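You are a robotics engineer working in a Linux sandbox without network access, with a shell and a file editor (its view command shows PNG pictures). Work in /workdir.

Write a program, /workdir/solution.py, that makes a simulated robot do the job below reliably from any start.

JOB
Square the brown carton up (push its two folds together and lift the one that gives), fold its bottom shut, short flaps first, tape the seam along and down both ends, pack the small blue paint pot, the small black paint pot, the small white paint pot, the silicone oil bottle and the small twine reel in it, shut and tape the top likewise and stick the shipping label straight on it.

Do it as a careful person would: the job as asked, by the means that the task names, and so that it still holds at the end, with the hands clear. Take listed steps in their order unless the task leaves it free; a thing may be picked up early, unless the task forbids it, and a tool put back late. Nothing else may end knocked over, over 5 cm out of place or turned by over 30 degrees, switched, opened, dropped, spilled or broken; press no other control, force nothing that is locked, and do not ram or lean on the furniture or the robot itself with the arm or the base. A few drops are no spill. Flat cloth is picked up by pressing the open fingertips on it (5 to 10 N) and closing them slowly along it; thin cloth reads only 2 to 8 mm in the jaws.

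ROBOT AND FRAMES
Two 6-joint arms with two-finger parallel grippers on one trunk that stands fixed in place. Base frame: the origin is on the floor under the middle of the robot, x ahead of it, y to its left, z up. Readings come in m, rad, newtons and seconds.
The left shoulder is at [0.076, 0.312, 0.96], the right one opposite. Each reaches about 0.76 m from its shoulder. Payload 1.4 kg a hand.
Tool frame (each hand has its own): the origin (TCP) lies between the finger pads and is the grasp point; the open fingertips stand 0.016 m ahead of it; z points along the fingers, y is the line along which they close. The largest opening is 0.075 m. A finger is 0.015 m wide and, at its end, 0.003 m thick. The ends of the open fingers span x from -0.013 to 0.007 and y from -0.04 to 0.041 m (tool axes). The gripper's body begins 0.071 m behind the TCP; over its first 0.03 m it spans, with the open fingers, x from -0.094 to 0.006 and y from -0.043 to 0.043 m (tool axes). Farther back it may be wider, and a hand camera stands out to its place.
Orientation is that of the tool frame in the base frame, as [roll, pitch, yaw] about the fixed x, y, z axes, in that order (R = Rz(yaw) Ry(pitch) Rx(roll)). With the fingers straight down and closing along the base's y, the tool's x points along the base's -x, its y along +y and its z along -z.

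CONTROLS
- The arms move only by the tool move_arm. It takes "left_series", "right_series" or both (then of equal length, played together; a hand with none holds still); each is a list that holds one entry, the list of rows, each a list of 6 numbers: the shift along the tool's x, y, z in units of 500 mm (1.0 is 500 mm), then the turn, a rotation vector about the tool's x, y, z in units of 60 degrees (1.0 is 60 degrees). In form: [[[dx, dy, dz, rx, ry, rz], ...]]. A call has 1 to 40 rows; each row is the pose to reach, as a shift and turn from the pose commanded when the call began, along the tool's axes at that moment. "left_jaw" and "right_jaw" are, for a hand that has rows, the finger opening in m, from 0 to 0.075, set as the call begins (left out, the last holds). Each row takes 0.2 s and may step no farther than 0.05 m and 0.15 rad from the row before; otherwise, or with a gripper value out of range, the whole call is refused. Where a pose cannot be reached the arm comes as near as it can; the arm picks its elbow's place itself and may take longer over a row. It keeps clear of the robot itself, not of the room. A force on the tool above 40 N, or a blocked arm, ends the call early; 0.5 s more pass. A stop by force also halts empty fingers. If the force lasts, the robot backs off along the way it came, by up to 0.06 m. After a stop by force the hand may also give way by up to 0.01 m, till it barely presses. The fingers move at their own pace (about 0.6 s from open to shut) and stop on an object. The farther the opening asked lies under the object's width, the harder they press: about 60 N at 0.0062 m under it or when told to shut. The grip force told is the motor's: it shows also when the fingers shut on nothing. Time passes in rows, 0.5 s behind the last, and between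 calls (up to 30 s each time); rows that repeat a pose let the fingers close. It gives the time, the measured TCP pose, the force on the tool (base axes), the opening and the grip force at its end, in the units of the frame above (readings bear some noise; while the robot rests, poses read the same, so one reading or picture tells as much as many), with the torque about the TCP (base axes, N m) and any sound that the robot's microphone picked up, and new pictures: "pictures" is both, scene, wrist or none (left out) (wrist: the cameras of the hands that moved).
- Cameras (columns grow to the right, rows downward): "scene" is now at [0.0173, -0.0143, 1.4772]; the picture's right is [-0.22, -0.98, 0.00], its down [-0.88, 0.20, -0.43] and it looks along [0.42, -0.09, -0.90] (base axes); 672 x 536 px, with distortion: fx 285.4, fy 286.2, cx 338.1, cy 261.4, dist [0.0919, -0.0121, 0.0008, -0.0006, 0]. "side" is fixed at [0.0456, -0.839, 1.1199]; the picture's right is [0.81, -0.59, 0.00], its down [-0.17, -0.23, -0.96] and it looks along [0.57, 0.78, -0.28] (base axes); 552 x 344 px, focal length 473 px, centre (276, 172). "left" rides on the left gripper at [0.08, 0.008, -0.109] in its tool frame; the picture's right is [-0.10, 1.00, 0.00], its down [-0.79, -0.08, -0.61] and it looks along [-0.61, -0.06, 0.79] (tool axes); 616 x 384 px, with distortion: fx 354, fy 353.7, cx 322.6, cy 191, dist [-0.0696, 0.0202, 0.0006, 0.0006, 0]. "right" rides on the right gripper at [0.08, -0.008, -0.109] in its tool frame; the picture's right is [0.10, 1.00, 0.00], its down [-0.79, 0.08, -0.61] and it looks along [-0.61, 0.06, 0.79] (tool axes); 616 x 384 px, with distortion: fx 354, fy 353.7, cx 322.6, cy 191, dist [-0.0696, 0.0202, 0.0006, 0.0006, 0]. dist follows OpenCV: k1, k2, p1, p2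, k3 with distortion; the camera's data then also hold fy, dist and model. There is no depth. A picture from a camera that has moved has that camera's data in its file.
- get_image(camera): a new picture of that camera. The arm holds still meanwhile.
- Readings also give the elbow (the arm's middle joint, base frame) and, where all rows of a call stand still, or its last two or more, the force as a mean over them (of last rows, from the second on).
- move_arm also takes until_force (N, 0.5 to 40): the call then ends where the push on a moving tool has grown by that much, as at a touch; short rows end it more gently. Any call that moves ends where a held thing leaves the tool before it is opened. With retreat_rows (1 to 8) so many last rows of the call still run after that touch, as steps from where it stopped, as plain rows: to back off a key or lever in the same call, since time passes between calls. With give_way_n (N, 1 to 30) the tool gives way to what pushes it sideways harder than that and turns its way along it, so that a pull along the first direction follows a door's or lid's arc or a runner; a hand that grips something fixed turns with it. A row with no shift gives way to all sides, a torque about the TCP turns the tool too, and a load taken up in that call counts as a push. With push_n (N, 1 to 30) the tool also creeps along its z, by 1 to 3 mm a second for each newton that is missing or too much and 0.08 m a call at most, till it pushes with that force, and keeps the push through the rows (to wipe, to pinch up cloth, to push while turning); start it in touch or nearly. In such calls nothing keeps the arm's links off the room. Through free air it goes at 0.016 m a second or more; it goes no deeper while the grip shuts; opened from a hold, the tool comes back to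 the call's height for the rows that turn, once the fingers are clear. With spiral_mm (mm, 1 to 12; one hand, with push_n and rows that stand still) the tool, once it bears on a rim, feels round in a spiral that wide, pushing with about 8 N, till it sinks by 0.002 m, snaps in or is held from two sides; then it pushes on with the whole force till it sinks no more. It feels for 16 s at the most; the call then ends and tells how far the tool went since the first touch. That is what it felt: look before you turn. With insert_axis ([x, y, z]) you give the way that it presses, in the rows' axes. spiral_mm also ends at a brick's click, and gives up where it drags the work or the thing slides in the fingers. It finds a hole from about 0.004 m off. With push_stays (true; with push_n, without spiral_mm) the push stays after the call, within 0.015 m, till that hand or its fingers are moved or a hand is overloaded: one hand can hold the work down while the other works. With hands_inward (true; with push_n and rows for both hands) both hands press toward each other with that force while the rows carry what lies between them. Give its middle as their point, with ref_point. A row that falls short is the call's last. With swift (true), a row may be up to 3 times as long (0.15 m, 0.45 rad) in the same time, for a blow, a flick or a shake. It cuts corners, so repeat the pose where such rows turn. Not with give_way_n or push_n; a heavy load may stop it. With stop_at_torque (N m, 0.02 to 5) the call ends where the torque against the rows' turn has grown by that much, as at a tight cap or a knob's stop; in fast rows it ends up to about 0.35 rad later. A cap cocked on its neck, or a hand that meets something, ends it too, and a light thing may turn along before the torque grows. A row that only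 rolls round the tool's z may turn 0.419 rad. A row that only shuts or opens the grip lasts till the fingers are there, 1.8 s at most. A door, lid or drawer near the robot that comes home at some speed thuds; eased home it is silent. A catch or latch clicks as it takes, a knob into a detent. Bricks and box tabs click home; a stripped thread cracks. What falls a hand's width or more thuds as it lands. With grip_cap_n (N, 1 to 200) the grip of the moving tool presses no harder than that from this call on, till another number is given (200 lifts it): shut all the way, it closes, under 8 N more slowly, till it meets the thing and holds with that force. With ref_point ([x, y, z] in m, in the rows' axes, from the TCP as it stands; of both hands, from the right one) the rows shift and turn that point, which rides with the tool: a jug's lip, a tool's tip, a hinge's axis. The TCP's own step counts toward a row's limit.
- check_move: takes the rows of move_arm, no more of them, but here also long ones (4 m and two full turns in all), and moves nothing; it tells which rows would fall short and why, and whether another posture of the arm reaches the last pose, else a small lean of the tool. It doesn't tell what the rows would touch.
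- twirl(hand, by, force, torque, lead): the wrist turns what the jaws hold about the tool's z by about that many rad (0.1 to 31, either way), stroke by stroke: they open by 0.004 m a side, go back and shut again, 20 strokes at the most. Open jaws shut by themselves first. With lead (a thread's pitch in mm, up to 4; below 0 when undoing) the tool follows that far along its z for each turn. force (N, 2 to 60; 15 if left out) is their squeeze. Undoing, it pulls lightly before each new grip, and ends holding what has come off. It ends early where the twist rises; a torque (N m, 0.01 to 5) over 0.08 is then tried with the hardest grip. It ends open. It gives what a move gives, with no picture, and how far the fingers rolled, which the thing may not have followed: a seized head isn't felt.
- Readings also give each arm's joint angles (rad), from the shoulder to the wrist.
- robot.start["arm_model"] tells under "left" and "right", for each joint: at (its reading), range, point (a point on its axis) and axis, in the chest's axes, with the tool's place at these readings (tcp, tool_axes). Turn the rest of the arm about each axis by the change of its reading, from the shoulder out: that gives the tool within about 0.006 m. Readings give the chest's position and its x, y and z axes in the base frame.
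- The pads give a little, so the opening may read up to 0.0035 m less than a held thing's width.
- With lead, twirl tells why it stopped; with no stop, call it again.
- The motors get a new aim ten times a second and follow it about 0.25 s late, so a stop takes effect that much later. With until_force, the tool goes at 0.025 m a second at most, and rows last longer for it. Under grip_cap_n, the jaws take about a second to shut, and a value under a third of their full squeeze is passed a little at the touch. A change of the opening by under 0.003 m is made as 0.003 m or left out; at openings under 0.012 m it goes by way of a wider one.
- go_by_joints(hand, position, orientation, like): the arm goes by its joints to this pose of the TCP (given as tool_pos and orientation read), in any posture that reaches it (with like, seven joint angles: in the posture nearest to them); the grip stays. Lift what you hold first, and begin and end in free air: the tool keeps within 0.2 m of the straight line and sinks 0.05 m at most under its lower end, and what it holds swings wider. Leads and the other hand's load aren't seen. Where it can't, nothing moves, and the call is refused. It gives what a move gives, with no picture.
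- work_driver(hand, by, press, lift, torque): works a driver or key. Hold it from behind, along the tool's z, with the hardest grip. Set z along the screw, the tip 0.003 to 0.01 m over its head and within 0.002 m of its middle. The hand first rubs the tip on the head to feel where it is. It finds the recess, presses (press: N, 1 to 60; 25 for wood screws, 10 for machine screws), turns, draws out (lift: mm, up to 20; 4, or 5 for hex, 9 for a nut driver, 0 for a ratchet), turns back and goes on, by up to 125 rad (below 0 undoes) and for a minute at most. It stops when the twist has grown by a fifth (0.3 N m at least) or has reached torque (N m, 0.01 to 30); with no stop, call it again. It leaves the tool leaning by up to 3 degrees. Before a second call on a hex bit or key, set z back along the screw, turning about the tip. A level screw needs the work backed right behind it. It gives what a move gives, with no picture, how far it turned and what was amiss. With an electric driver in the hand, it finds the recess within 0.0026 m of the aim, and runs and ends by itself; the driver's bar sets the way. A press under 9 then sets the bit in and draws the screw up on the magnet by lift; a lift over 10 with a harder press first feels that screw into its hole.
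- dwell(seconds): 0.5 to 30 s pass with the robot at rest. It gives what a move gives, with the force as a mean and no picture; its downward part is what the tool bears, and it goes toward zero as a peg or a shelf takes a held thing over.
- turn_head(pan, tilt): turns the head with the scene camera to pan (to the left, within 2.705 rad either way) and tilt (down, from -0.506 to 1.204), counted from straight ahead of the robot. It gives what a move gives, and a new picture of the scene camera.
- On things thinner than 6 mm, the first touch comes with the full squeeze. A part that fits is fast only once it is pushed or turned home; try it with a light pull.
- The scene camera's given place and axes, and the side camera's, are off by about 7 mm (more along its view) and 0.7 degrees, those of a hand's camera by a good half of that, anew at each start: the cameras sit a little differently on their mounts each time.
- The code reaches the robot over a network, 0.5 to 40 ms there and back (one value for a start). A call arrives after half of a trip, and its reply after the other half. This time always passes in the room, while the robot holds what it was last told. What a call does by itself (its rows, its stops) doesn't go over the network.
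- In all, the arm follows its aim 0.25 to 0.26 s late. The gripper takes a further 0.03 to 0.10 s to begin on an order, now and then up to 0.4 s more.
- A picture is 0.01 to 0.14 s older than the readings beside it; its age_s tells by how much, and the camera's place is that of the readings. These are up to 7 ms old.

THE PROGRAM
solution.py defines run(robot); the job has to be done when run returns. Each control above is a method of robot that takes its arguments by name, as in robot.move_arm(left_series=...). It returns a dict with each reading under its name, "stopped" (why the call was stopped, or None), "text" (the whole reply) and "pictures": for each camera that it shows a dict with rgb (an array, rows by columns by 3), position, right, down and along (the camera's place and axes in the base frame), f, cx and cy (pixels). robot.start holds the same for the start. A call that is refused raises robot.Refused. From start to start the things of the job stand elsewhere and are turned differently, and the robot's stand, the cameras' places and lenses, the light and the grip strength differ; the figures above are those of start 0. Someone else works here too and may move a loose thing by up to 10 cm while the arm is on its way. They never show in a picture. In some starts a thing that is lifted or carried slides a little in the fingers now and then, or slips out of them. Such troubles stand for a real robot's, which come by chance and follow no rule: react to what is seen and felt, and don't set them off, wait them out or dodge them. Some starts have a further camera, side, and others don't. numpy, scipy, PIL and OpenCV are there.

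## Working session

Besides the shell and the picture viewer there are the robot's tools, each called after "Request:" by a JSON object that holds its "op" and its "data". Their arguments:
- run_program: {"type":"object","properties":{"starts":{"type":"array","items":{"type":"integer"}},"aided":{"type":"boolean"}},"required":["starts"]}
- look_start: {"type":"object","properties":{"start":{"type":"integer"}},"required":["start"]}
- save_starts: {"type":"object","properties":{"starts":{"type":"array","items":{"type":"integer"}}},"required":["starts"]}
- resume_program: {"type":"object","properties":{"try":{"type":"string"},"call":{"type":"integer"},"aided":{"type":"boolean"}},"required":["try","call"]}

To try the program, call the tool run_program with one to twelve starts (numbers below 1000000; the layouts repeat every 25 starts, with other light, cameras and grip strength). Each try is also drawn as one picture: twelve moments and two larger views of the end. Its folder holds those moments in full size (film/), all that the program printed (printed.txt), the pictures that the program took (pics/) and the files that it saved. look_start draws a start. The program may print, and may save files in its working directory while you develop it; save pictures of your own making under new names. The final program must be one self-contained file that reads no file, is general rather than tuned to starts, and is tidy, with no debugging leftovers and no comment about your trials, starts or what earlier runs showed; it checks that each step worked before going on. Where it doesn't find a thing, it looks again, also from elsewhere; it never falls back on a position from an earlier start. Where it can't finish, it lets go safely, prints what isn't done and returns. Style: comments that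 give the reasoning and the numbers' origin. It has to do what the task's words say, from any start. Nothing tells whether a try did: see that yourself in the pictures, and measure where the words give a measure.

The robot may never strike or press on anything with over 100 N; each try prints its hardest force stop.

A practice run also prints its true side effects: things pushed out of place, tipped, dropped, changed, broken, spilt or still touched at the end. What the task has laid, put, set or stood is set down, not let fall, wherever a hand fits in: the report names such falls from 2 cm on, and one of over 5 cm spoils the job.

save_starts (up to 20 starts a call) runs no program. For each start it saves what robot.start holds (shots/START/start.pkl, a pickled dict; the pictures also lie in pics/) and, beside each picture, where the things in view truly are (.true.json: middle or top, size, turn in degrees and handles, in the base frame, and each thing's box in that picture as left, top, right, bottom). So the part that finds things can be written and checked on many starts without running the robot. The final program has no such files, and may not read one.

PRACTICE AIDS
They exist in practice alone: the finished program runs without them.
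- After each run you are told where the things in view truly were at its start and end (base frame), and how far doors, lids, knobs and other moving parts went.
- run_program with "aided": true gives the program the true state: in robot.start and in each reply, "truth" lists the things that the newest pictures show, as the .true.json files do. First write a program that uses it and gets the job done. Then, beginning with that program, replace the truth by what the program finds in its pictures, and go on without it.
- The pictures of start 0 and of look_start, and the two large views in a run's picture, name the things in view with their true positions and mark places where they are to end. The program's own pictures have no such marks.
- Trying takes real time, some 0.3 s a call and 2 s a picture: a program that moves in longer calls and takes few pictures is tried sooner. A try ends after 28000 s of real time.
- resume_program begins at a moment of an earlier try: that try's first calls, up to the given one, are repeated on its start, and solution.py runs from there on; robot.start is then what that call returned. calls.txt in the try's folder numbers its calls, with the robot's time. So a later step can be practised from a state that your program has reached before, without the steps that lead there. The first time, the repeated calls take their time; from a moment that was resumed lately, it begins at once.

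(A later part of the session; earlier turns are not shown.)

```bash
cd /workdir && ls && cat dry.py && cat d2.sh && wc -l src/*.py
```

```text
__pycache__
body.pkl
build.py
c1.py
c2.py
c3.py
c4.py
cal.py
cal15.pkl
cal18.pkl
cal3.pkl
crop.py
d2.sh
dry.py
edit.py
eye.py
f.sh
fold.py
g.npy
g.sh
geo.py
kin.py
label.py
lay.py
layouts.pkl
lib.py
ln.pkl
logs.py
m.py
m2.sh
mont.py
o.sh
old
pack.py
pics
plan.py
runs
s.sh
shots
solution.py
src
start0
survey.py
t0.py
t1.py
tape.py
turn.py
v
vis.py
"""dry run on the 25 layouts: ideal arms, things are where they are expected"""
import sys,pickle,os,traceback; sys.path.insert(0,'/workdir/src')
import numpy as np,lay
L=pickle.load(open('/workdir/layouts.pkl','rb')); src=open('/workdir/solution.py').read(); S={'__name__':'sol'}; exec(compile(src,'solution.py','exec'),S); globals().update({k:v for k,v in S.items() if k[0]!='_'})
S['check']=S['check_held']=S['trace']=lambda *a,**k:None
class Fake:
    class Refused(Exception): pass
    def __init__(s,n): s.start=pickle.load(open(f'/workdir/shots/{n}/start.pkl','rb'))
def send(self,rows,jaw,options):
    for arm,Q in rows.items():
        tools=Posture(arm.side,Q).tools; arm.sent=tools[-1]; q=arm.ordered; arm.reading=Posture(arm.side,q).tools[0]
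        if jaw is not None: arm.opening=jaw
        Q=angles_for(arm.side,tools); Q=Q-arm.__dict__.get("ahead",0); fr=[f for f in traceback.extract_stack() if f.filename=='solution.py']; where=[f'{f.name}:{f.lineno}' for f in fr if f.name not in('play','go','lead','travel','grip')][-1]
        skip=('carton','handle','gun',*ITEMS) if 'gun' in where else ('carton',*([cur[0]] if cur[0] else []))
        c=arm.room(Q,job.clutter(*skip),arm.opening,behind=0).min(); o=arm.room(Q,[],arm.opening,arm.other.balls()).min()
        if job.carton and any(f.name in('travel','pack') for f in fr) and not any(f.name=='wring' for f in fr):
            cc=arm.room(Q,job.carton.plates(job.carton.pose,job.carton.square,*job.carton.flaps),arm.opening).min()
            if cc<0.008: warn.setdefault(where+' carton',[]).append(round(cc*1000))
        if c<0.005: warn.setdefault(where+' room',[]).append(round(c*1000))
        elif o<-0.0: warn.setdefault(where+' other',[]).append(round(o*1000))
Rig.send=send
_target=Arm.target
def target(self,pose,push=ZERO,part=TIP,lag=0.0):
    q=_target(self,pose,push,part,lag); a=np.degrees(np.linalg.norm(turn_between(pose,self.posture(q-lag-self.give(self.solve(pose)[0].clip(LOW,HIGH),push,part)).tools[0])))
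    self.ahead=self.give(self.solve(pose)[0].clip(LOW,HIGH),push,part)
    if a>8:
        where=[f'{f.name}:{f.lineno}' for f in traceback.extract_stack() if f.filename=='solution.py' and f.name not in('play','go','lead','travel','grip','<listcomp>','<dictcomp>')][-1]; warn.setdefault(where+' lean',[]).append(-round(a))
    return q
Arm.target=target; Arm.lag=lambda s,*a:np.zeros(6); Arm.angles=property(lambda s:s.ordered-s.give(s.ordered))
def grip(self,jaw,force=None):
    f=traceback.extract_stack()[-2].name; self.squeeze=3; self.opening=jaw or (0.021 if 'gun' in f else cur[0].held if cur[0] else 0.007 if 'crease' in f else 0.003); return self.opening
Arm.grip=grip
Workplace.track=lambda self,what,model,pose,turns=(0,),shape=(),*a,**k:Sighting([None],pose,np.array(shape,float),ZERO,1,1)
Workplace.see_gun_in_hand=lambda s:None; Workplace.feel_gun=lambda s:None
def climb(self,z):
    for zz in (z,-0.02,0.0155): self.move(-0.119,zz,np.array([0,4.,0]))
    self.move(-0.1,0.0155,-6*UP); return -0.119
Roller.climb=climb
def move(self,y,z,push=ZERO):
    pose=self.pose(self.carton,y,z,np.interp(y,[-0.11,-0.05,0.04],[0,2,15]))@self.grip; self.arm.target(pose,self.carton.pose[:3,:3]@push,self.part); self.arm.go(pose)
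Roller.move=move
Standing.raised_flaps=lambda s,p:s.flaps
cur=[None]; ONLY=os.environ.get('ONLY','').split(',') if os.environ.get('ONLY') else None
def which(self):
    if self.carton.rim==BOTTOM_UP: self.park(); self.look_at_end(); self.lying=self.carton.pose@frame([0.03,0,0]); self.carton=None; self.square=90.0
    else: self.look_at_end()
Workplace.see_which_way_up=which; Job.check_tape=lambda s:s.look_at_end()
Workplace.locate_item=lambda s,item,*a,**k:s.items[item]
_take=Job.take_item
def take_item(self,arm,item,*a):
    r=_take(self,arm,item,*a); m=(p.draw([drum(item.width/2+0.003,0,item.height,self.items[item][:3,3])])>0)&(p.draw([drum(0.024,0,i.height,M[:3,3]) for i,M in self.items.items() if i is not item])==0)
    if apart(self.items[item],first[item])<0.01: p.layers['mat'][m]=1; p.layers['bench'][m]=0
    return r
Job.take_item=take_item
for n in map(int,sys.argv[1:]):
    o=L[n]; job=Job(Fake(n)); warn={}; p=Picture.__new__(Picture); p.__dict__.update(o['pic'].__dict__); p.layers={}; p.layers['bench']=np.maximum(p.layer('bench'),((p.draw([a for a,_ in flat_carton(o['flat'])])>0)|p.hidden).astype(np.float32)); p.layer('mat'); p.hidden=p.hidden&False; job.eye.scene=lambda *a:p; job.eye.take=lambda *a:p
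    job.edge=o['edge']; job.lying=o['flat']; job.feeder=o['feeder']; job.items=dict(zip(ITEMS,[o['items'][k] for k in (0,1,2,4,3)]))
    job.gun=job.gun_home=frame([job.edge+0.14,min(a[:,1].min() for a,_ in flat_carton(job.lying))-0.14,0.769],Rz(-6))
    first=dict(job.items); print('#',n,end=' ')
    if os.path.exists('/workdir/dryhook.py'): exec(open('/workdir/dryhook.py').read())
    for name,step in job.steps()[1:]:
        cur[0]=next((i for i in ITEMS if name.endswith(i.name)),None)
        if ONLY and name=='square the carton up': job.carton=Standing(job.home.copy(),UPRIGHT if 'over' not in ONLY else BOTTOM_UP,90.0); job.carton.flaps+=90*('over' in ONLY)
        if ONLY and 'label' in name: job.carton.flaps=SHUT.copy(); job.items={}
        if ONLY and not any(w in name for w in ONLY+['make room']): continue
        try: step()
        except Trouble as e: print('  FAILED',name,e,[f'{f.name}:{f.lineno}' for f in traceback.extract_tb(e.__traceback__)][1:]); break
    print('   ',{k:min(v) for k,v in warn.items()})
#!/bin/bash
# dry runs split over two processes
A=(); B=(); i=0; for s in "$@"; do if (( i++ % 2 )); then B+=($s); else A+=($s); fi; done
cd /workdir; export OMP_NUM_THREADS=1; python dry.py ${A[@]} > /tmp/a.txt 2>&1 & python dry.py ${B[@]} > /tmp/b.txt 2>&1; wait; cat /tmp/a.txt /tmp/b.txt | sed "s/np.float64//g; s/array//g; s/'//g"
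   109 src/dev.py
   560 src/p1_arm.py
   235 src/p2_picture.py
   271 src/p3_things.py
   387 src/p4_bench.py
   948 src/p5_job.py
  2510 total
```

```bash
cd /workdir && sed -n 1,420p src/p5_job.py
```

```text
from p4_bench import *  #dev

# ---------------------------------------------------------------------------------------------
# The job's steps
# ---------------------------------------------------------------------------------------------

TRIES = 4
FLAT_FOLDS = HALF_LENGTH, -HALF_LENGTH - 2 * HALF_WIDTH  # y of the flat carton's two folds

ITEM_JAW, ITEM_GRIP = 0.07, 20  # that force carries the items and dents none
# The right hand packs with its camera to the right and raised. In the carton's right half that
# stays above the right flap. For each item: x, y in the carton and the hand's lean from the wall.
PACKING_AIM = aim(0, 9, 180)
SLOTS = (0.044, -0.076, 14), (-0.044, -0.076, -14), (0.044, -0.01, 14), (-0.01, -0.041, 0), (-0.045, -0.006, -14)
LABEL_ASIDE = -0.022  # on the near half of the top, as the card on the bench shows it


class Roller:
    """Guides the gun's roller in the plane of the seam: y along it, z up from the upper creases.

    Tape sticks only under 3 N or more, and at 8 N the held carton slides. The force readings are too
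    rough for that, so the joints' springs are set for the force, with their friction allowed for.
    """
    TOP = CARD + ROLLER_RADIUS

    def __init__(self, arm, carton, grip):
        self.arm, self.carton, self.grip, self.part = arm, carton, grip, app(inv(grip), ROLLER)
        self.last, self.friction, self.steering = arm.angles, np.zeros(6), np.zeros(3)

    @staticmethod
    def pose(carton, y, z, lean=0.0):
        """The gun nose down with its roller at y, z."""
        return touching(carton.point(0, y, z), carton.pose[:3, :3] @ Rx(-lean) @ axes([-1, 0, 0], -UP), ROLLER)

    @property
    def place(self):
        return app(inv(self.carton.pose), app(self.arm.pose, self.part)) - UP * self.carton.rim

    def move(self, y, z, push=ZERO):
        """One step toward y, z: with this push along it, and steered by the last miss across it."""
        arm, normal = self.arm, push / max(np.linalg.norm(push), 1e-9)
        # The gun leans more as it goes, as the wrist needs.
        pose = self.pose(self.carton, y, z, np.interp(y, [-0.11, -0.05, 0.04], [0, 2, 15])) @ self.grip
        angles = arm.solve(pose)[0]
        self.friction += (abs(angles - self.last) / 0.008).clip(0, 1) * (np.sign(angles - self.last) * FRICTION
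                                                                         - self.friction)
        self.last = angles
        self.steering -= 0.4 * normal * (normal @ self.steering)
        force = self.carton.pose[:3, :3] @ (push + self.steering)
        before = arm.rig.heard.count('rip')  #dev
        arm.rig.play({arm: [arm.target(pose, force, self.part, self.friction / SERVO)]}, 0.008)
        miss = self.place - [0, y, z]
        print(f'({normal[1] + normal[2]:.0f}', *(self.place * 1000).round().astype(int), end='r' * (arm.rig.heard.count('rip') - before) + ') ') if VERBOSE else 0  #dev
        if np.abs(miss).max() > 0.045:
            raise Trouble('the roller has lost the carton')
        self.steering = (self.steering - 80 * (miss - normal * (normal @ miss))).clip(-3, 3)

    def climb(self, z):
        """Set the tape on the right wall at z and roll up it on to the top. Returns y at the wall."""
        push = np.array([0, 6.0, 0])
        for share in (0.5, 1, 1):
            self.move(self.place[1], z, share * push)
            trace('push', self.carton.pose) if VERBOSE > 1 else 0  #dev
        wall = self.place[1]
        if abs(wall + HALF_LENGTH + ROLLER_RADIUS) > 0.025:
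            raise Trouble('the roller does not meet the wall')
        while self.place[2] < -0.012 and z < 0.01:
            z += 0.01 if z < -0.025 else 0.005
            self.move(wall, z, push)
            wall += (self.place[1] - wall).clip(-0.004, 0.004) / 2
        # Pushed over the edge it would spring ahead by 10 mm for each newton, so it is lifted round.
        for ahead, z in ((0, z), (0, 0.012), (0.004, self.TOP + 0.01), (0.023, self.TOP + 0.012)):
            self.move(wall + ahead, z)
        for _ in range(4):
            # It bears safely once its axle is 10 mm in from the edge.
            if self.place[1] < wall + ROLLER_RADIUS + 0.01:
                self.move(wall + 0.028, self.TOP + 0.012)
        for push in (3, 6):
            self.move(max(self.place[1], wall + 0.026), self.TOP, -push * UP)
        return wall

    def run(self, end):
        start = self.place[1]
        for y in np.linspace(start, end, 2 + int(abs(end - start) / 0.014))[1:]:
            if self.place[2] < 0:
                raise Trouble('the roller has run off the top')
            self.move(y, self.place[2], -6 * UP)


class Job(Workplace):
    def __init__(self, robot):
        super().__init__(robot)
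        self.flat_goal = self.home = self.in_hand = self.taken_at = None
        self.turning = False  # while the carton is being turned over

    # ----- Squaring up -----

    def lean_at_fold(self, arm, flat):
        """How a hand best leans (heading, tilt, roll) with its fingertips at its fold, and the merit.

        The hands lean outward by about 45 degrees, so that the walls can rise between them, and
        they should face the folds as squarely as their reach allows.
        """
        if arm is self.left:
            y, best = FLAT_FOLDS[0] + 0.011, (-75, 42)
            leans = itertools.product((-90, -75, -60, -45), (30, 36, 42, 48, 54), (-90, 90))
        else:
            y, best = FLAT_FOLDS[1] - 0.017, (62, 45)
            leans = itertools.product((35, 44, 53, 62, 75), (38, 45), (90, -90))
        return arm.choose(leans, lambda lean: [touching(app(flat, [0, y, z]), flat[:3, :3] @ aim(*lean))
                                               for z in (0, 0.04)], self.clutter('carton'),
                          cost=lambda lean: abs(lean[0] - best[0]) / 600 + abs(lean[1] - best[1]) / 300)

    def make_room(self):
        """Lay the gun out of the way, and choose where the carton is squared and where it stands."""
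        self.park()
        self.gun_rest = self.rest_for_gun()
        self.move_gun(self.gun_rest)

        def merit(flat):
            # Standing the carton up is easiest from x = 0.49, y = -0.18.
            return (sum(self.lean_at_fold(arm, flat)[1] for arm in self.rig.arms)
                    - 0.2 * abs(flat[1, 3] + 0.18) - 0.8 * abs(flat[0, 3] - 0.49) - abs(yaw_of(flat)) / 600)

        places = [on_table(x, y, yaw) for x in (0.43, 0.46, 0.49) if x > self.edge + 0.08
                  for y in np.arange(-0.36, -0.17, 0.015) for yaw in (-20, -10, 0, 10)]
        # The fingertips need the bench under them at both folds.
        self.flat_goal = max(places, key=lambda flat: merit(flat) + 20 * min(
            0, *(app(flat, [0, y, 0])[0] - self.edge - 0.04 for y in FLAT_FOLDS)))
        # Both hands reach all of the carton at y = -0.225. To turn it needs a circle of 0.132 m,
        # and the items' mat goes up to 0.055 m beyond them.
        y = min(-0.225, *(pose[1, 3] - 0.19 for pose in self.items.values()))
        # Farther to the right it has to stand nearer, for the left hand's reach.
        self.home = on_table(max(np.interp(y, [-0.29, -0.225], [0.41, 0.455]), self.edge + 0.092), y, 4)
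        while self.feeder_box().distance(self.home[:3, 3] + [0.02, 0, 0.03]) < 0.15:
            self.home[1, 3] -= 0.005
        if VERBOSE: print('  rest', self.gun_rest[:2, 3].round(2), round(yaw_of(self.gun_rest)), 'flat', self.flat_goal[:2, 3], round(yaw_of(self.flat_goal)), *[(self.lean_at_fold(a, self.flat_goal)[0], np.round(a.chosen, 3)) for a in self.rig.arms], 'home', self.home[:2, 3].round(3))  #dev

    def move_gun(self, place):
        self.take_gun(self.plain_grip(self.gun, place))
        self.put_gun(place)
        self.park(self.right)
        self.gun = self.track('tape gun', gun, self.gun, range(-30, 31, 10)).pose
        if apart(self.gun, place) > 0.025 or abs(wrapped(yaw_of(self.gun) - yaw_of(place))) > 8:
            raise Trouble('the gun does not lie where it was put')

    def put_gun_back(self):
        self.move_gun(self.gun_home)

    def slide_flat(self):
        """Slide the flat carton to its place under the open fingertips, which hold better than the bench."""
        arm, goal = self.right, self.flat_goal

        def fingers(flat, z):
            return touching(app(flat, [0, -0.08, z]), flat[:3, :3] @ aim(0, 15))

        for _ in range(4):
            self.locate_lying()
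            if apart(self.lying, goal) < 0.015 and abs(yaw_of(inv(goal) @ self.lying)) < 7:
                return
            self.approach(self.locate_lying,
                          lambda: arm.travel(fingers(self.lying, 0.05), self.clutter(), jaw=0.075))
            start = self.lying
            arm.lead([fingers(start, 0.025)])
            arm.go(fingers(start, 0.007), push=-8 * UP, step=0.01)
            # The bench's friction takes about half of the push, and the carton turns less than the hand.
            push = 4 * unit(goal[:3, 3] - start[:3, 3]) - 8 * UP
            end = fingers(goal, 0.007) @ frame(R=Rz(np.clip(yaw_of(inv(goal) @ start), -10, 10)))
            arm.go(blend(fingers(start, 0.007), end, 0.5), end, push=push, step=0.012)
            arm.lead([end], 4, push, step=0.012)
            arm.go(moved(arm.pose, UP * 0.06), step=0.015)
            self.lying = goal
            self.park(arm)
        if apart(self.locate_lying(), goal) > 0.03 or abs(yaw_of(inv(goal) @ self.lying)) > 15:
            raise Trouble('the flat carton does not slide to its place')

    def push_folds(self):
        """Press the two folds together and lift the right one, which gives."""
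        left, right = self.rig.arms
        (stop, merit), ((heading, tilt, roll), _) = (self.lean_at_fold(arm, self.lying) for arm in self.rig.arms)
        if VERBOSE: print('   leans', stop, round(merit, 2), np.round(left.chosen, 3), heading, tilt, roll, np.round(right.chosen, 3))  #dev
        if merit < -0.45:
            raise Trouble('the left hand has no room at its fold')

        def at_left(out, z):
            return touching(app(self.lying, [0, FLAT_FOLDS[0] + out, z]), self.lying[:3, :3] @ aim(*stop))

        def at_wall(angle, along, z=0.004):
            """The right fingertips that far along the right wall when it has risen by angle."""
            place = Rx(-angle) @ [0, -along, 0] + [0, -HALF_LENGTH, z]
            R = aim(heading, np.interp(angle, [40, 85, 135], [tilt, 35, 18]), roll)
            return touching(app(self.lying, place), self.lying[:3, :3] @ R)

        def hover():
            left.travel(at_left(0.011, 0.045), self.clutter(), 0, 0.015)
            # The gap between the right fingertips takes the fold's edge.
            right.travel(at_wall(0, 0.172, 0.045), self.clutter(), 0.008, 0.015)

        self.approach(self.locate_lying, hover)
        self.rig.lead([(at_left(0.011, z), at_wall(0, 0.172, z)) for z in (0.025, 0.008, -0.002)])
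        inward = self.lying[:3, 1]
        # The squeeze gives the friction that lifts the fold; as the wall rises it is eased off.
        for squeeze, angle in ((4, 0), (12, 0), (12, 12), (6, 20), (2, 40))[0 if self.square < 18 else 3:]:
            lift = inward * squeeze + UP * (1 if angle else -2)
            self.rig.play({left: [left.target(at_left(-0.001, 0.004), -inward * squeeze - 3 * UP)],
                           right: [right.target(at_wall(angle, 0.15 - angle / 13000), lift)]}, 0.012)
            trace(f'F{squeeze} a{angle}', self.lying)  #dev
        right.lead([at_wall(angle, 0.15) for angle in (55, 70, 85)], 5, step=0.012)
        trace('85', self.lying)  #dev
        # If it has only tilted up, the folds are still 0.365 m apart instead of 0.27 m.
        if np.linalg.norm(app(left.pose, TIP) - app(right.pose, TIP)) > 0.305:
            right.go(*[at_wall(angle, 0.16) for angle in (55, 30, 5)], step=0.015)
            raise Trouble('the carton has tilted instead of opening')
        # The creases spring back by 45 degrees, so they are opened that much too far. There the
        # left hand is in the way; a press on the fold keeps the carton from sliding without it.
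        right.go(at_wall(90, 0.157), push=2 * inward - 9 * UP, step=0.012)
        trace('top', self.lying)  #dev
        left.go(at_left(0.02, 0.05), at_left(0.06, 0.17), step=0.02)
        self.park(left)
        trace('free', self.lying)  #dev
        right.go(*[at_wall(angle, 0.157) for angle in (105, 120, 135)], push=-9 * UP, step=0.012)
        trace('over', self.lying)  #dev
        # On the way back 4 N balance the creases' spring, which would else shoot the carton aside.
        right.go(*[at_wall(angle, 0.157) for angle in (125, 110, 98)], push=-4 * UP, step=0.015)
        trace('back', self.lying)  #dev
        right.go(at_wall(90, 0.175), at_wall(88, 0.23), step=0.012)
        trace('off', self.lying)  #dev

    def square_up(self):
        if self.carton is not None or self.square > 68:
            return
        if self.square < 10:
            self.slide_flat()
        self.push_folds()
        self.square = 80.0
        self.park()
        self.locate_lying()
        if self.square < 68:
            raise Trouble('the carton is not square')

    def set_up(self):
        self.square_up()
        if self.carton is None:
            self.stand_up()

    def stand_up(self):
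        """Pinch the upper one of the near flaps and tip the lying carton over its far edge."""
        arm, hold = self.right, FLAP - 0.022  # from the flap's crease to the pinch
        taped = self.far_flaps.any()
        beyond = CARD if taped else FLAP

        def pinch(edge, angle, tilt, raised=0.0):
            """For the carton tipped by angle, with the flap raised about its crease."""
            crease = edge @ frame(R=Ry(angle)) @ frame([-WALL - beyond, 0, 2 * HALF_WIDTH + 0.002], Ry(raised))
            return frame(app(crease, [-hold, 0, 0]), edge[:3, :3] @ aim(0, tilt, 90))

        def far_edge():
            return self.lying @ frame([WALL / 2 + beyond, -2 * HALF_WIDTH * np.cos(np.radians(self.square)), 0])

        def way_in(tilt):
            # The lower finger comes down behind the flap's edge and then slips under it.
            pose, back = pinch(far_edge(), 0, tilt), self.lying[:3, :3] @ [-0.04, 0, 0]
            return [moved(pose, back + UP * 0.05), moved(pose, back), pose]

        tilt = arm.choose((70, 62, 54, 46), way_in, opening=0.06, cost=lambda tilt: -tilt / 400)[0]
        if VERBOSE: print('   tilt', tilt, np.round(arm.chosen, 3))  #dev
        self.approach(self.locate_lying, lambda: arm.travel(way_in(tilt)[0], self.clutter(), 0.06, 0.015))
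        start, goal = far_edge(), self.home @ frame([-HALF_WIDTH, 0, 0])
        goal[0, 3] = max(goal[0, 3], self.edge + 0.07)
        arm.lead(way_in(tilt), 4)
        # The flap has to line up with the fingers as they shut, or they press the carton flat.
        arm.go(pinch(start, 0, tilt, 78 - tilt), jaw=0.02, step=0.01)
        if not 0.001 < arm.grip(0, FULL_GRIP) < 0.006:
            raise Trouble('the fingers missed the flap')
        # The far edge trails behind up to the angle at which the carton balances on it: 59 degrees,
        # or 38 with that end shut. Listed are the share of the pull, that angle and the hand's tilt.
        for pulled, angle, tilt in ((0.05, 18, min(tilt + 4, 68)),
                                    *(((1, 24, 54), (1, 36, 44)) if taped else ((0.6, 36, 42), (1, 45, 24)))):
            arm.go(pinch(blend(start, goal, pulled), angle, tilt, 12 if taped else 15))
            trace(f'tip {angle}', goal)  #dev
        # Between loose fingers the edge bears on the bench again, and they steer the carton over it.
        arm.grip(0.02)
        arm.go(*[pinch(goal, angle, min(tilt, max(84 - angle, 24))) for angle in (48, 60, 75, 92)], step=0.02)
        trace('up', goal)  #dev
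        arm.grip(0.06)
        arm.go(moved(arm.pose, UP * 0.06), step=0.02)
        trace('out', goal)  #dev
        self.carton = Standing(goal @ frame([HALF_WIDTH, 0, 0]), UPRIGHT if taped else BOTTOM_UP, self.square)
        self.park()
        self.locate_carton()

    # ----- The flaps -----

    def hover_over(self, arm, pose_of, jaw=0.0):
        """Bring a hand over a pose on the carton."""
        self.approach(self.locate_carton, lambda: arm.travel(moved(pose_of(), UP * 0.035), self.clutter(), jaw, 0.015))

    def pinch_flap(self, side):
        """Pinch an upright flap with slanting fingers, which bends it in by 45 degrees.

        A mere push would slide the carton. Returns the hand's pose for any angle of the flap.
        """
        arm, carton = self.right, self.carton

        def pinching(way, angle, hand=None):
            slant, roll, place = way
            return frame(app(carton.flap(side, angle), [0, place, FLAP - 0.015]),
                         carton.flap(side, hand or angle)[:3, :3] @ Rx(slant) @ aim(0, 0, roll))

        def poses(way):
            astride = pinching(way, carton.flaps[side] + 14, 45)
            return [moved(astride, UP * 0.07), astride, pinching(way, 45), pinching(way, 75 if side == FAR else 45)]

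        # The far flap is taken from the right, clear of the near flap and of the left hand.
        ways = (itertools.product((35, 40, 45, 50), [90], [-0.08]) if side == FAR else
                itertools.product(range(-40, 41, 10), (-90, 90), np.arange(-3, 4) * 0.01))
        plates = carton.plates(carton.pose, carton.square, *carton.flaps)
        way = arm.choose(ways, poses, [] if side == FAR else plates[:3 * side + 1] + plates[3 * side + 2:], 0.06,
                         cost=lambda way: -way[0] / 1000 if side == FAR else abs(way[0]) / 1000 + abs(way[2]) / 2)[0]
        if VERBOSE: print('   way', side, way, np.round(arm.chosen, 3))  #dev
        self.approach(self.locate_carton, lambda: arm.travel(poses(way)[0], self.clutter(), 0.07, 0.015))
        over, astride, bent, _ = poses(way)
        arm.lead([blend(over, astride, 0.6), astride], 4)
        for share, jaw in ((0.4, 0.04), (0.8, 0.02), (1, 0.004)):
            arm.lead([blend(astride, bent, share)], 4, jaw=jaw)
        trace(f'bent {arm.squeeze}', carton.pose)  #dev
        carton.flaps[side] = 45
        return lambda angle, hand=None: pinching(way, angle, hand)

    def release_flap(self, side, pinching, rest):
        """Let a pinched flap spring back to its rest, and draw the fingers off it without a touch."""
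        arm, loose = self.right, pinching(rest, 45)
        arm.go(pinching(45), step=0.012)
        arm.grip(0.03)
        arm.go(loose, jaw=0.03 + (45 - min(rest, 45)) * 0.0017, step=0.01)
        out = moved(loose, 0.05 * self.carton.flap(side, 40)[:3, 2])
        arm.go(out, moved(out, UP * 0.05), step=0.02)
        trace('left', self.carton.pose)  #dev
        self.carton.flaps[side] = rest

    def start_flap(self, side):
        """Bend a short flap in so far that it can be pressed down from above."""
        if self.carton.flaps[side] < 12:
            self.release_flap(side, self.pinch_flap(side), STARTED)
            # On its way in between the long flaps it has pulled the carton halfway square.
            self.carton.square = (self.carton.square + 90) / 2

    def crease_flap(self, side):
        """Fold a short flap on down into the carton, so far that it springs back only to shut."""
        arm, carton, k = self.right, self.carton, 1 if side == LEFT else -1

        def shape(angle):
            # On its way down between the long walls the flap pulls the carton square.
            return Standing(carton.pose, carton.rim, np.interp(angle, [10, 110], [carton.square, 88]))

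        def pressing(angle):
            lean = np.interp(angle, [56, 110], [35, 0])
            R = shape(angle).flap(side)[:3, :3] @ Rz(-90 * k) @ Rx(lean * k) @ aim(0, 10)
            return shape(angle).folding(side, angle, R, 0.033 * k, edges=OPEN_EDGE * [1, k, 1])

        self.start_flap(side)
        angles = carton.way_down(side, 56)
        self.hover_over(arm, lambda: pressing(angles[0]), 0.075)
        arm.lead([moved(pressing(angles[0]), UP * 0.012), *map(pressing, angles)], 9)
        trace('56', carton.pose)  #dev
        arm.lead([pressing(angle) for angle in range(64, 129, 8)], 12)
        trace('128', carton.pose)  #dev
        # The other finger comes down outside the wall. 11 mm between them make 170 degrees.
        astride = touching(app(shape(128).flap(side), [-0.008, 0.033 * k, -0.036]), pressing(128)[:3, :3])
        for share in (0.25, 0.5, 0.75, 1):
            arm.lead([blend(pressing(128), astride, share)], 12, jaw=0.075 - 0.05 * share)
        arm.grip(0.011)
        caught = arm.squeeze > 0.7  # the crease pushes back with 2 N
        trace(f'pinched {arm.squeeze}', carton.pose)  #dev
        arm.grip(0.04)
        arm.go(moved(arm.pose, UP * 0.02), jaw=0.06, step=0.01)
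        arm.go(moved(arm.pose, UP * 0.12), step=0.02)
        trace('out', carton.pose)  #dev
        if not caught:
            raise Trouble('the flap has slipped past the fingers')
        carton.flaps[side], carton.square = 95, 88

    def fold(self, arm, side, poses_of):
        """Push a flap down through poses that lie 8 degrees apart, and hold it there."""
        carton, poses = self.carton, poses_of()
        arm.lead([moved(poses[0], UP * 0.012), *poses[:-7]], 10)
        trace('half', carton.pose)  #dev
        # Up to here the push is mostly sideways, and the carton may have slid by 15 mm.
        carton.flaps[side] = max(carton.flaps[side], 30)
        self.locate_carton(True, free=[])
        arm.lead(poses_of()[-7:], 12)
        trace('down', carton.pose)  #dev
        if app(arm.pose, TIP)[2] > carton.point(0, 0, 0.024)[2]:
            raise Trouble('a flap does not go down')
        carton.flaps[side] = 90

    def hold_right_flap(self):
        """Over the packed things the right flap cannot be creased, so the right hand holds it shut."""
        carton = self.carton

        def poses():
            # At the end the hand swings round to the right, out of the near flap's way.
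            first, last = frame(R=carton.aim(-40, 17, -120)), frame(R=carton.aim(35, 18, -55))
            return ([carton.folding(RIGHT, angle, first[:3, :3], 0.035) for angle in carton.way_down(RIGHT, 88)]
                    + [touching(app(carton.flap(RIGHT, angle), [0, 0.035, 0.056]), blend(first, last, share)[:3, :3])
                       for angle, share in ((92, 0.5), (96, 1))])

        self.start_flap(RIGHT)
        self.hover_over(self.right, lambda: poses()[0])
        self.fold(self.right, RIGHT, poses)

    def fold_near_flap(self):
        """The left hand folds it, while the right one holds the right flap shut or the far one still."""
        left, right, carton = self.left, self.right, self.carton

        def poses():
            return [carton.folding(NEAR, angle, carton.aim(-80, 52, -90), -0.045)
                    for angle in (*carton.way_down(NEAR, 88), 92, 92)]

        holding, pinching = carton.rim == UPRIGHT and carton.flaps[NEAR] < 25, None
```

```bash
cd /workdir && sed -n 420,700p src/p5_job.py
```

```text
        holding, pinching = carton.rim == UPRIGHT and carton.flaps[NEAR] < 25, None
        if holding:
            carton.flaps[RIGHT] = min(carton.flaps[RIGHT], SPRUNG)
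            self.hold_right_flap()
        elif carton.flaps[FAR] < FOLDED:
            pinching = self.pinch_flap(FAR)
        self.locate_carton(True, free=[left])
        way = poses()
        left.travel(moved(way[0], UP * 0.035), self.clutter(), 0, 0.015)
        self.fold(left, NEAR, poses)
        left.go(way[-6], moved(way[-9], UP * 0.06), step=0.02)
        carton.flaps[NEAR] = SPRUNG
        self.park(left)
        if pinching:
            self.locate_carton(True, free=[left])
            self.fold_far_flap(pinching)
        elif holding:
            right.go(moved(right.pose, [0, -0.02, 0.12]))

    def fold_far_flap(self, pinching=None):
        pinching = pinching or self.pinch_flap(FAR)
        # At 80 degrees the lower finger meets the short flap.
        self.right.lead([pinching(angle) for angle in (56, 68, 80, 80)], 6, step=0.012)
        trace('far', self.carton.pose)  #dev
        self.right.go(pinching(62), step=0.012)
        self.release_flap(FAR, pinching, SPRUNG - 6)

    def fold_flaps(self):
        """Fold those flaps that stand open, the short ones first."""
        carton = self.carton
        steps = [(LEFT, lambda: self.crease_flap(LEFT)), (RIGHT, lambda: self.crease_flap(RIGHT)),
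                 (NEAR, self.fold_near_flap), (FAR, self.fold_far_flap)]
        for side, step in steps:
            # Over the packed things the right flap is folded together with the near one.
            if (side in carton.in_view() and carton.flaps[side] < (70 if side % 2 else FOLDED)
                    and (side != RIGHT or carton.rim == BOTTOM_UP)):
                # Till a short flap braces it, the carton shears when it is squeezed.
                self.place_carton(self.home, 0.035 if carton.rim == UPRIGHT or side != LEFT else 0.08)
                step()
                self.park()
                self.locate_carton()
                if carton.flaps[side] < 30:
                    raise Trouble('a flap still stands open')

    def hold_far_flap(self):
        """The right fingertips take it down near the right end, clear of the near flap's way."""
        arm, carton = self.right, self.carton

        def poses(lean):
            return [touching(app(carton.flap(FAR, angle), [0, -0.06, 0.048]), carton.aim(*lean))
                    for angle in (*carton.way_down(FAR, 88), 92, 92)]

        lean = arm.choose(itertools.product((50, 60, 70, 80), (25, 30, 35), (-90, -60, -30, 0)),
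                          lambda lean: [moved(poses(lean)[0], UP * 0.035), poses(lean)[-1]],
                          [carton.plates(carton.pose, 90, 70, 90, 90, 90)[1]], cost=lambda lean: lean[1] / 1000)[0]
        if VERBOSE: print('   far lean', lean, np.round(arm.chosen, 3))  #dev
        self.hover_over(arm, lambda: poses(lean)[0])
        self.fold(arm, FAR, lambda: poses(lean))

    def hold_flaps(self):
        """Each left fingertip keeps one long flap down near the left end, with 10 N between them.

        Sprung flaps lie too far apart to be caught at once, so the right hand holds the far one first.
        """
        arm, carton, opening = self.left, self.carton, 0.044

        def poses():
            # Leaning less, the hand would not reach; from 50 degrees on the fingertips lose their hold.
            return [touching(app(carton.flap(NEAR, angle), [0, -0.072, 0.055]), carton.aim(-68, 37),
                             HEEL - [0, opening / 2, 0]) for angle in (*carton.way_down(NEAR, 88), 92, 92)]

        if carton.flaps[FAR] < 70:
            self.hold_far_flap()
        self.approach(lambda near: self.locate_carton(near, [arm]) if near else carton.pose,
                      lambda: arm.travel(moved(poses()[0], UP * 0.035), self.clutter(), opening, 0.015))
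        arm.lead([moved(poses()[0], UP * 0.012), *poses()], 12, part=HEEL)
        # The push to the right stands against the roller's.
        arm.go(arm.pose, push=carton.pose[:3, :3] @ [0, -2.5, -10], part=HEEL, step=0.01)
        trace(f'held {np.degrees(np.arccos(-arm.pose[2, 2])):.0f}', carton.pose)  #dev
        # The short flaps under them may keep them 10 degrees up, till the roller comes.
        if app(arm.pose, HEEL)[2] > carton.point(0, 0, 0.027)[2]:
            raise Trouble('the long flaps do not go down')
        carton.flaps = SHUT.copy()
        self.park(self.right)
        self.locate_carton(True, free=[self.right])
        if carton.flaps.min() < 70:
            raise Trouble('a flap still stands open')

    # ----- Taping -----

    def tape_half(self):
        """Lay a strip from halfway down the right wall, over the edge, to 40 mm past the middle.

        The gun cannot be brought down the left wall, so the carton is turned round for the other half.
        """
        left, right, carton = self.left, self.right, self.carton
        self.fold_flaps()
        self.place_carton(self.home, 0.025)
        self.hold_flaps()
        self.take_gun(WORKING_GRIP, free=[right])
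        right.travel(Roller.pose(carton, -0.16, 0.01) @ self.grip, self.clutter())
        trace_gun('there')  #dev
        right.lead([Roller.pose(carton, -0.16, 0.01) @ self.grip] * 2, 12)
        self.see_gun_in_hand()
        # The wall is 101 mm high, and the top's strip has to begin on bare card, above the bottom's.
        start = -0.05 if carton.rim == BOTTOM_UP else -0.045
        right.lead([Roller.pose(carton, -0.135, z) @ self.grip for z in (-0.025, start, start)], 12)
        self.rig.heard, roller = '', Roller(right, carton, self.grip)
        wall = roller.climb(start)
        trace('corner', carton.pose)  #dev
        roller.run(wall + 0.06)
        # By now the tape holds the flaps, and the gun needs the left hand's place.
        left.go(left.pose, moved(left.pose, carton.pose[:3, :3] @ [0, 0.07, 0.02]), step=0.02)
        self.park(left)
        roller.run(0.04)
        trace('laid', carton.pose)  #dev
        # Lifting the gun draws the tape across the blade.
        right.go(*[Roller.pose(carton, 0.04, z, 15) @ self.grip for z in (0.045, 0.14)], step=0.015)
        if VERBOSE: print('   heard', self.rig.heard.count('rip'), self.rig.heard.count('snap'))  #dev
        trace_gun('cut')  #dev
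        self.put_gun(self.gun_rest)
        self.park()
        self.locate_carton()
        self.check_tape()

    def check_tape(self):
        carton, picture = self.carton, self.look_at_end()
        taped = self.tape_on_end(picture)
        # The strip is 48 mm wide: 12 grid places, so 72 of them are 24 mm of its length.
        if (taped[:, 1] > carton.rim - 0.04).sum() < 72:
            raise Trouble('the tape does not run down the end')
        seam = app(carton.pose, cuboid((-0.006, 0.006), np.arange(-0.095, 0.01, 0.005), [carton.rim + CARD]))
        for each in (picture, self.eye.scene()):
            # Where the tape mirrors a lamp it shows neither its own colour nor the card's.
            covered = each.at(np.maximum(each.layer('tape'), 1 - each.layer('card')), each.project(seam)).mean()
            print('   covered', round(covered, 2))  #dev
            if covered > 0.75:
                return
        raise Trouble('the tape does not cover the seam')

    # ----- Packing -----

    def grasp(self, arm, item, foot, tilts=None):
        """The best tool pose on the top of an item that stands at foot, and its merit."""
        top = foot[:3, 3] + UP * item.grip
        if arm is self.right:
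            # A lean across the fingers gains reach; as they shut, the item rocks into line with them.
            options = [(Rz(heading) @ Rx(lean) @ PACKING_AIM, lean / 150)
                       for heading in range(-120, -14, 15) for lean in (0, 5, 10, 15)]
        else:
            options = [(aim(arm.heading(top) + aside, tilt), abs(aside) / 1000 + tilt / 1000)
                       for aside in range(-45, 46, 15) for tilt in tilts or (15, 25, 35)]
        (R, _), merit = arm.choose(options, lambda option: [frame(top + UP * z, option[0]) for z in (0, 0.05)],
                                   self.clutter(item), ITEM_JAW, cost=lambda option: option[1])
        return frame(top, R), merit

    def take_item(self, arm, item, tilts=None):
        def pose():
            return self.grasp(arm, item, self.items[item], tilts)[0]

        def hover():
            # 20 mm toward the camera's side, so that it sees the whole item.
            arm.travel(moved(pose() @ frame([0.02, 0, 0]), UP * 0.05), self.clutter(), ITEM_JAW, 0.015)

        self.approach(lambda near: self.locate_item(item, near and arm), hover)
        grasp = pose()
        if VERBOSE: print('   grasp', arm.name, np.round(arm.chosen, 3))  #dev
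        arm.lead([moved(grasp, UP * z) for z in (0.04, 0.025, 0.01, 0, 0)], 6)
        if arm.grip(0, ITEM_GRIP) > item.held + 0.004:
            # Too deep: the fingertips are on its shoulder.
            arm.grip(0.06)
            arm.lead([moved(grasp, UP * 0.006)] * 2, 6)
            arm.grip(0)
        if abs(arm.opening - item.held) > 0.005:
            raise Trouble(f'the fingers missed the {item.name}')
        trace('grip', self.items[item])  #dev
        # One ball holds all of it that hangs below the fingers; each weighs under 1 N.
        arm.load = Load([*grasp[2, :3] * (0.02 - item.grip), 0.032], 0.6)
        self.in_hand, self.taken_at = item, grasp
        arm.go(moved(grasp, UP * 0.05), step=0.015)
        self.feel_item(arm)

    def feel_item(self, arm):
        if arm.opening < self.in_hand.held / 2:
            raise Trouble(f'the {self.in_hand.name} has slipped out of the fingers')

    def let_go_item(self, arm, jaw):
        self.feel_item(arm)
        self.in_hand, arm.load = None, Load()
        arm.grip(jaw)

    def set_down(self, arm, pose):
        """Stand the held item on the bench, with the tool at this pose."""
        arm.travel(moved(pose, UP * 0.04), self.clutter(self.in_hand), margin=0.012)
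        arm.lead([moved(pose, UP * z) for z in (0.02, 0.006, -0.002)], 5, step=0.012)
        self.let_go_item(arm, ITEM_JAW)
        arm.go(moved(pose, UP * 0.06), step=0.02)

    def relay(self, item):
        """The left hand brings an item to the free place at which the right one takes it best."""
        arm, picture, start = self.left, self.eye.scene(), self.items[item]
        places = [ground(picture, x, y) for x in np.arange(self.edge + 0.04, 0.55, 0.015)
                  for y in np.arange(-0.15, 0.2, 0.015) if np.hypot(x - SHOULDER[0], y + SHOULDER[1]) < 0.56]
        places = [foot for foot, even in places if even > 0.8]
        if not places:
            raise Trouble('there is no free place between the hands')
        goal = max(places, key=lambda foot: sum(self.grasp(hand, item, foot)[1] for hand in self.rig.arms)
                   - 0.2 * apart(foot, start))
        tilts = max(([15], [25], [35]), key=lambda tilts: sum(self.grasp(arm, item, foot, tilts)[1]
                                                              for foot in (start, goal)))
        if VERBOSE: print('   relay', goal[:3, 3], len(places), tilts, [round(self.grasp(hand, item, goal)[1], 2) for hand in self.rig.arms])  #dev
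        self.take_item(arm, item, tilts)
        self.set_down(arm, self.grasp(arm, item, goal, tilts)[0])
        self.items[item] = goal
        self.park(arm)

    def pack(self, item):
        arm, carton = self.right, self.carton
        if item not in self.items:
            return
        self.place_carton(self.home, 0.035)
        picture = self.eye.scene()
        for each in self.items:
            self.locate_item(each, picture=picture)
        if self.grasp(arm, item, self.items[item])[1] < -0.2:
            self.relay(item)
        self.take_item(arm, item)
        x, y, lean = SLOTS[ITEMS.index(item)]

        def holding(share, z, pitch=0.0):
            """The tool pose with the item's lowest edge z above the floor, that far toward its place."""
            foot = [share * x, np.interp(share, [0, 0.7], [-0.045, y]),
                    2 * CARD + z + item.width / 2 * abs(np.sin(np.radians(share * lean)))]
            return carton.pose @ frame(foot, Rx(pitch) @ Ry(-share * lean) @ Rz(-90)) @ frame(UP * item.grip, PACKING_AIM)

        def way_in():
            # In between the flaps, then aside while still above what is packed. There the hand
            # stands upright for a while, so that the fingers' backs pass the left flap's edge.
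            return [holding(0, 0.195), holding(0, 0.14), holding(0.4, 0.1, 9), holding(0.7, 0.075, 9),
                    holding(0.9, 0.04), holding(1, 0.008), holding(1, -0.001)]

        self.approach(lambda near: self.locate_carton(near, [self.left]) if near else carton.pose,
                      lambda: arm.travel(way_in()[0], self.clutter(item), margin=0.015))
        self.feel_item(arm)
        arm.lead(way_in(), 5)
        trace('in', carton.pose)  #dev
        self.feel_item(arm)
        if arm.pose[2, 3] > way_in()[-1][2, 3] + 0.018:
            raise Trouble(f"the {item.name} does not come down on the carton's floor")
        self.let_go_item(arm, item.held + 0.014)
        del self.items[item]
        arm.go(*way_in()[-3::-1], step=0.02)
        self.park()

    # ----- The label -----

    def take_label(self):
        """Pinch the end that stands out from the feeder, and peel the label off upward."""
        arm = self.left

        def locate(near):
            self.feeder = self.track('label', feeder, self.feeder, range(-30, 31, 15)).pose
            return self.feeder

        def pinch(x, z=0.0):
            # The free end curls up by about 15 mm.
            return self.feeder @ frame([x, 0, 0.015 + z], aim(0, 78, 90))

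        self.approach(locate, lambda: arm.travel(pinch(-0.12, 0.01), self.clutter(), 0.03, 0.015))
        arm.lead([pinch(x) for x in (-0.1, -0.1, -0.075, -0.065, -0.065)])
        trace('at', self.feeder)  #dev
        arm.grip(0, FULL_GRIP)
        arm.go(pinch(-0.07, 0.015), pinch(-0.09, 0.04), pinch(-0.15, 0.08), step=0.01)
        trace('peeled', self.feeder)  #dev
        picture = self.eye.scene()
        far_end = app(self.feeder, cuboid(np.arange(0.03, 0.055, 0.005), np.arange(-0.03, 0.031, 0.005), [0]))
        print('   on feeder', picture.at(picture.layer('white'), picture.project(far_end)).mean().round(2))  #dev
        if picture.at(picture.layer('white'), picture.project(far_end)).mean() > 0.4:
            raise Trouble('the label is still on its feeder')
        arm.load = Load([0, 0, 0.07, 0.05], 0.01)
```

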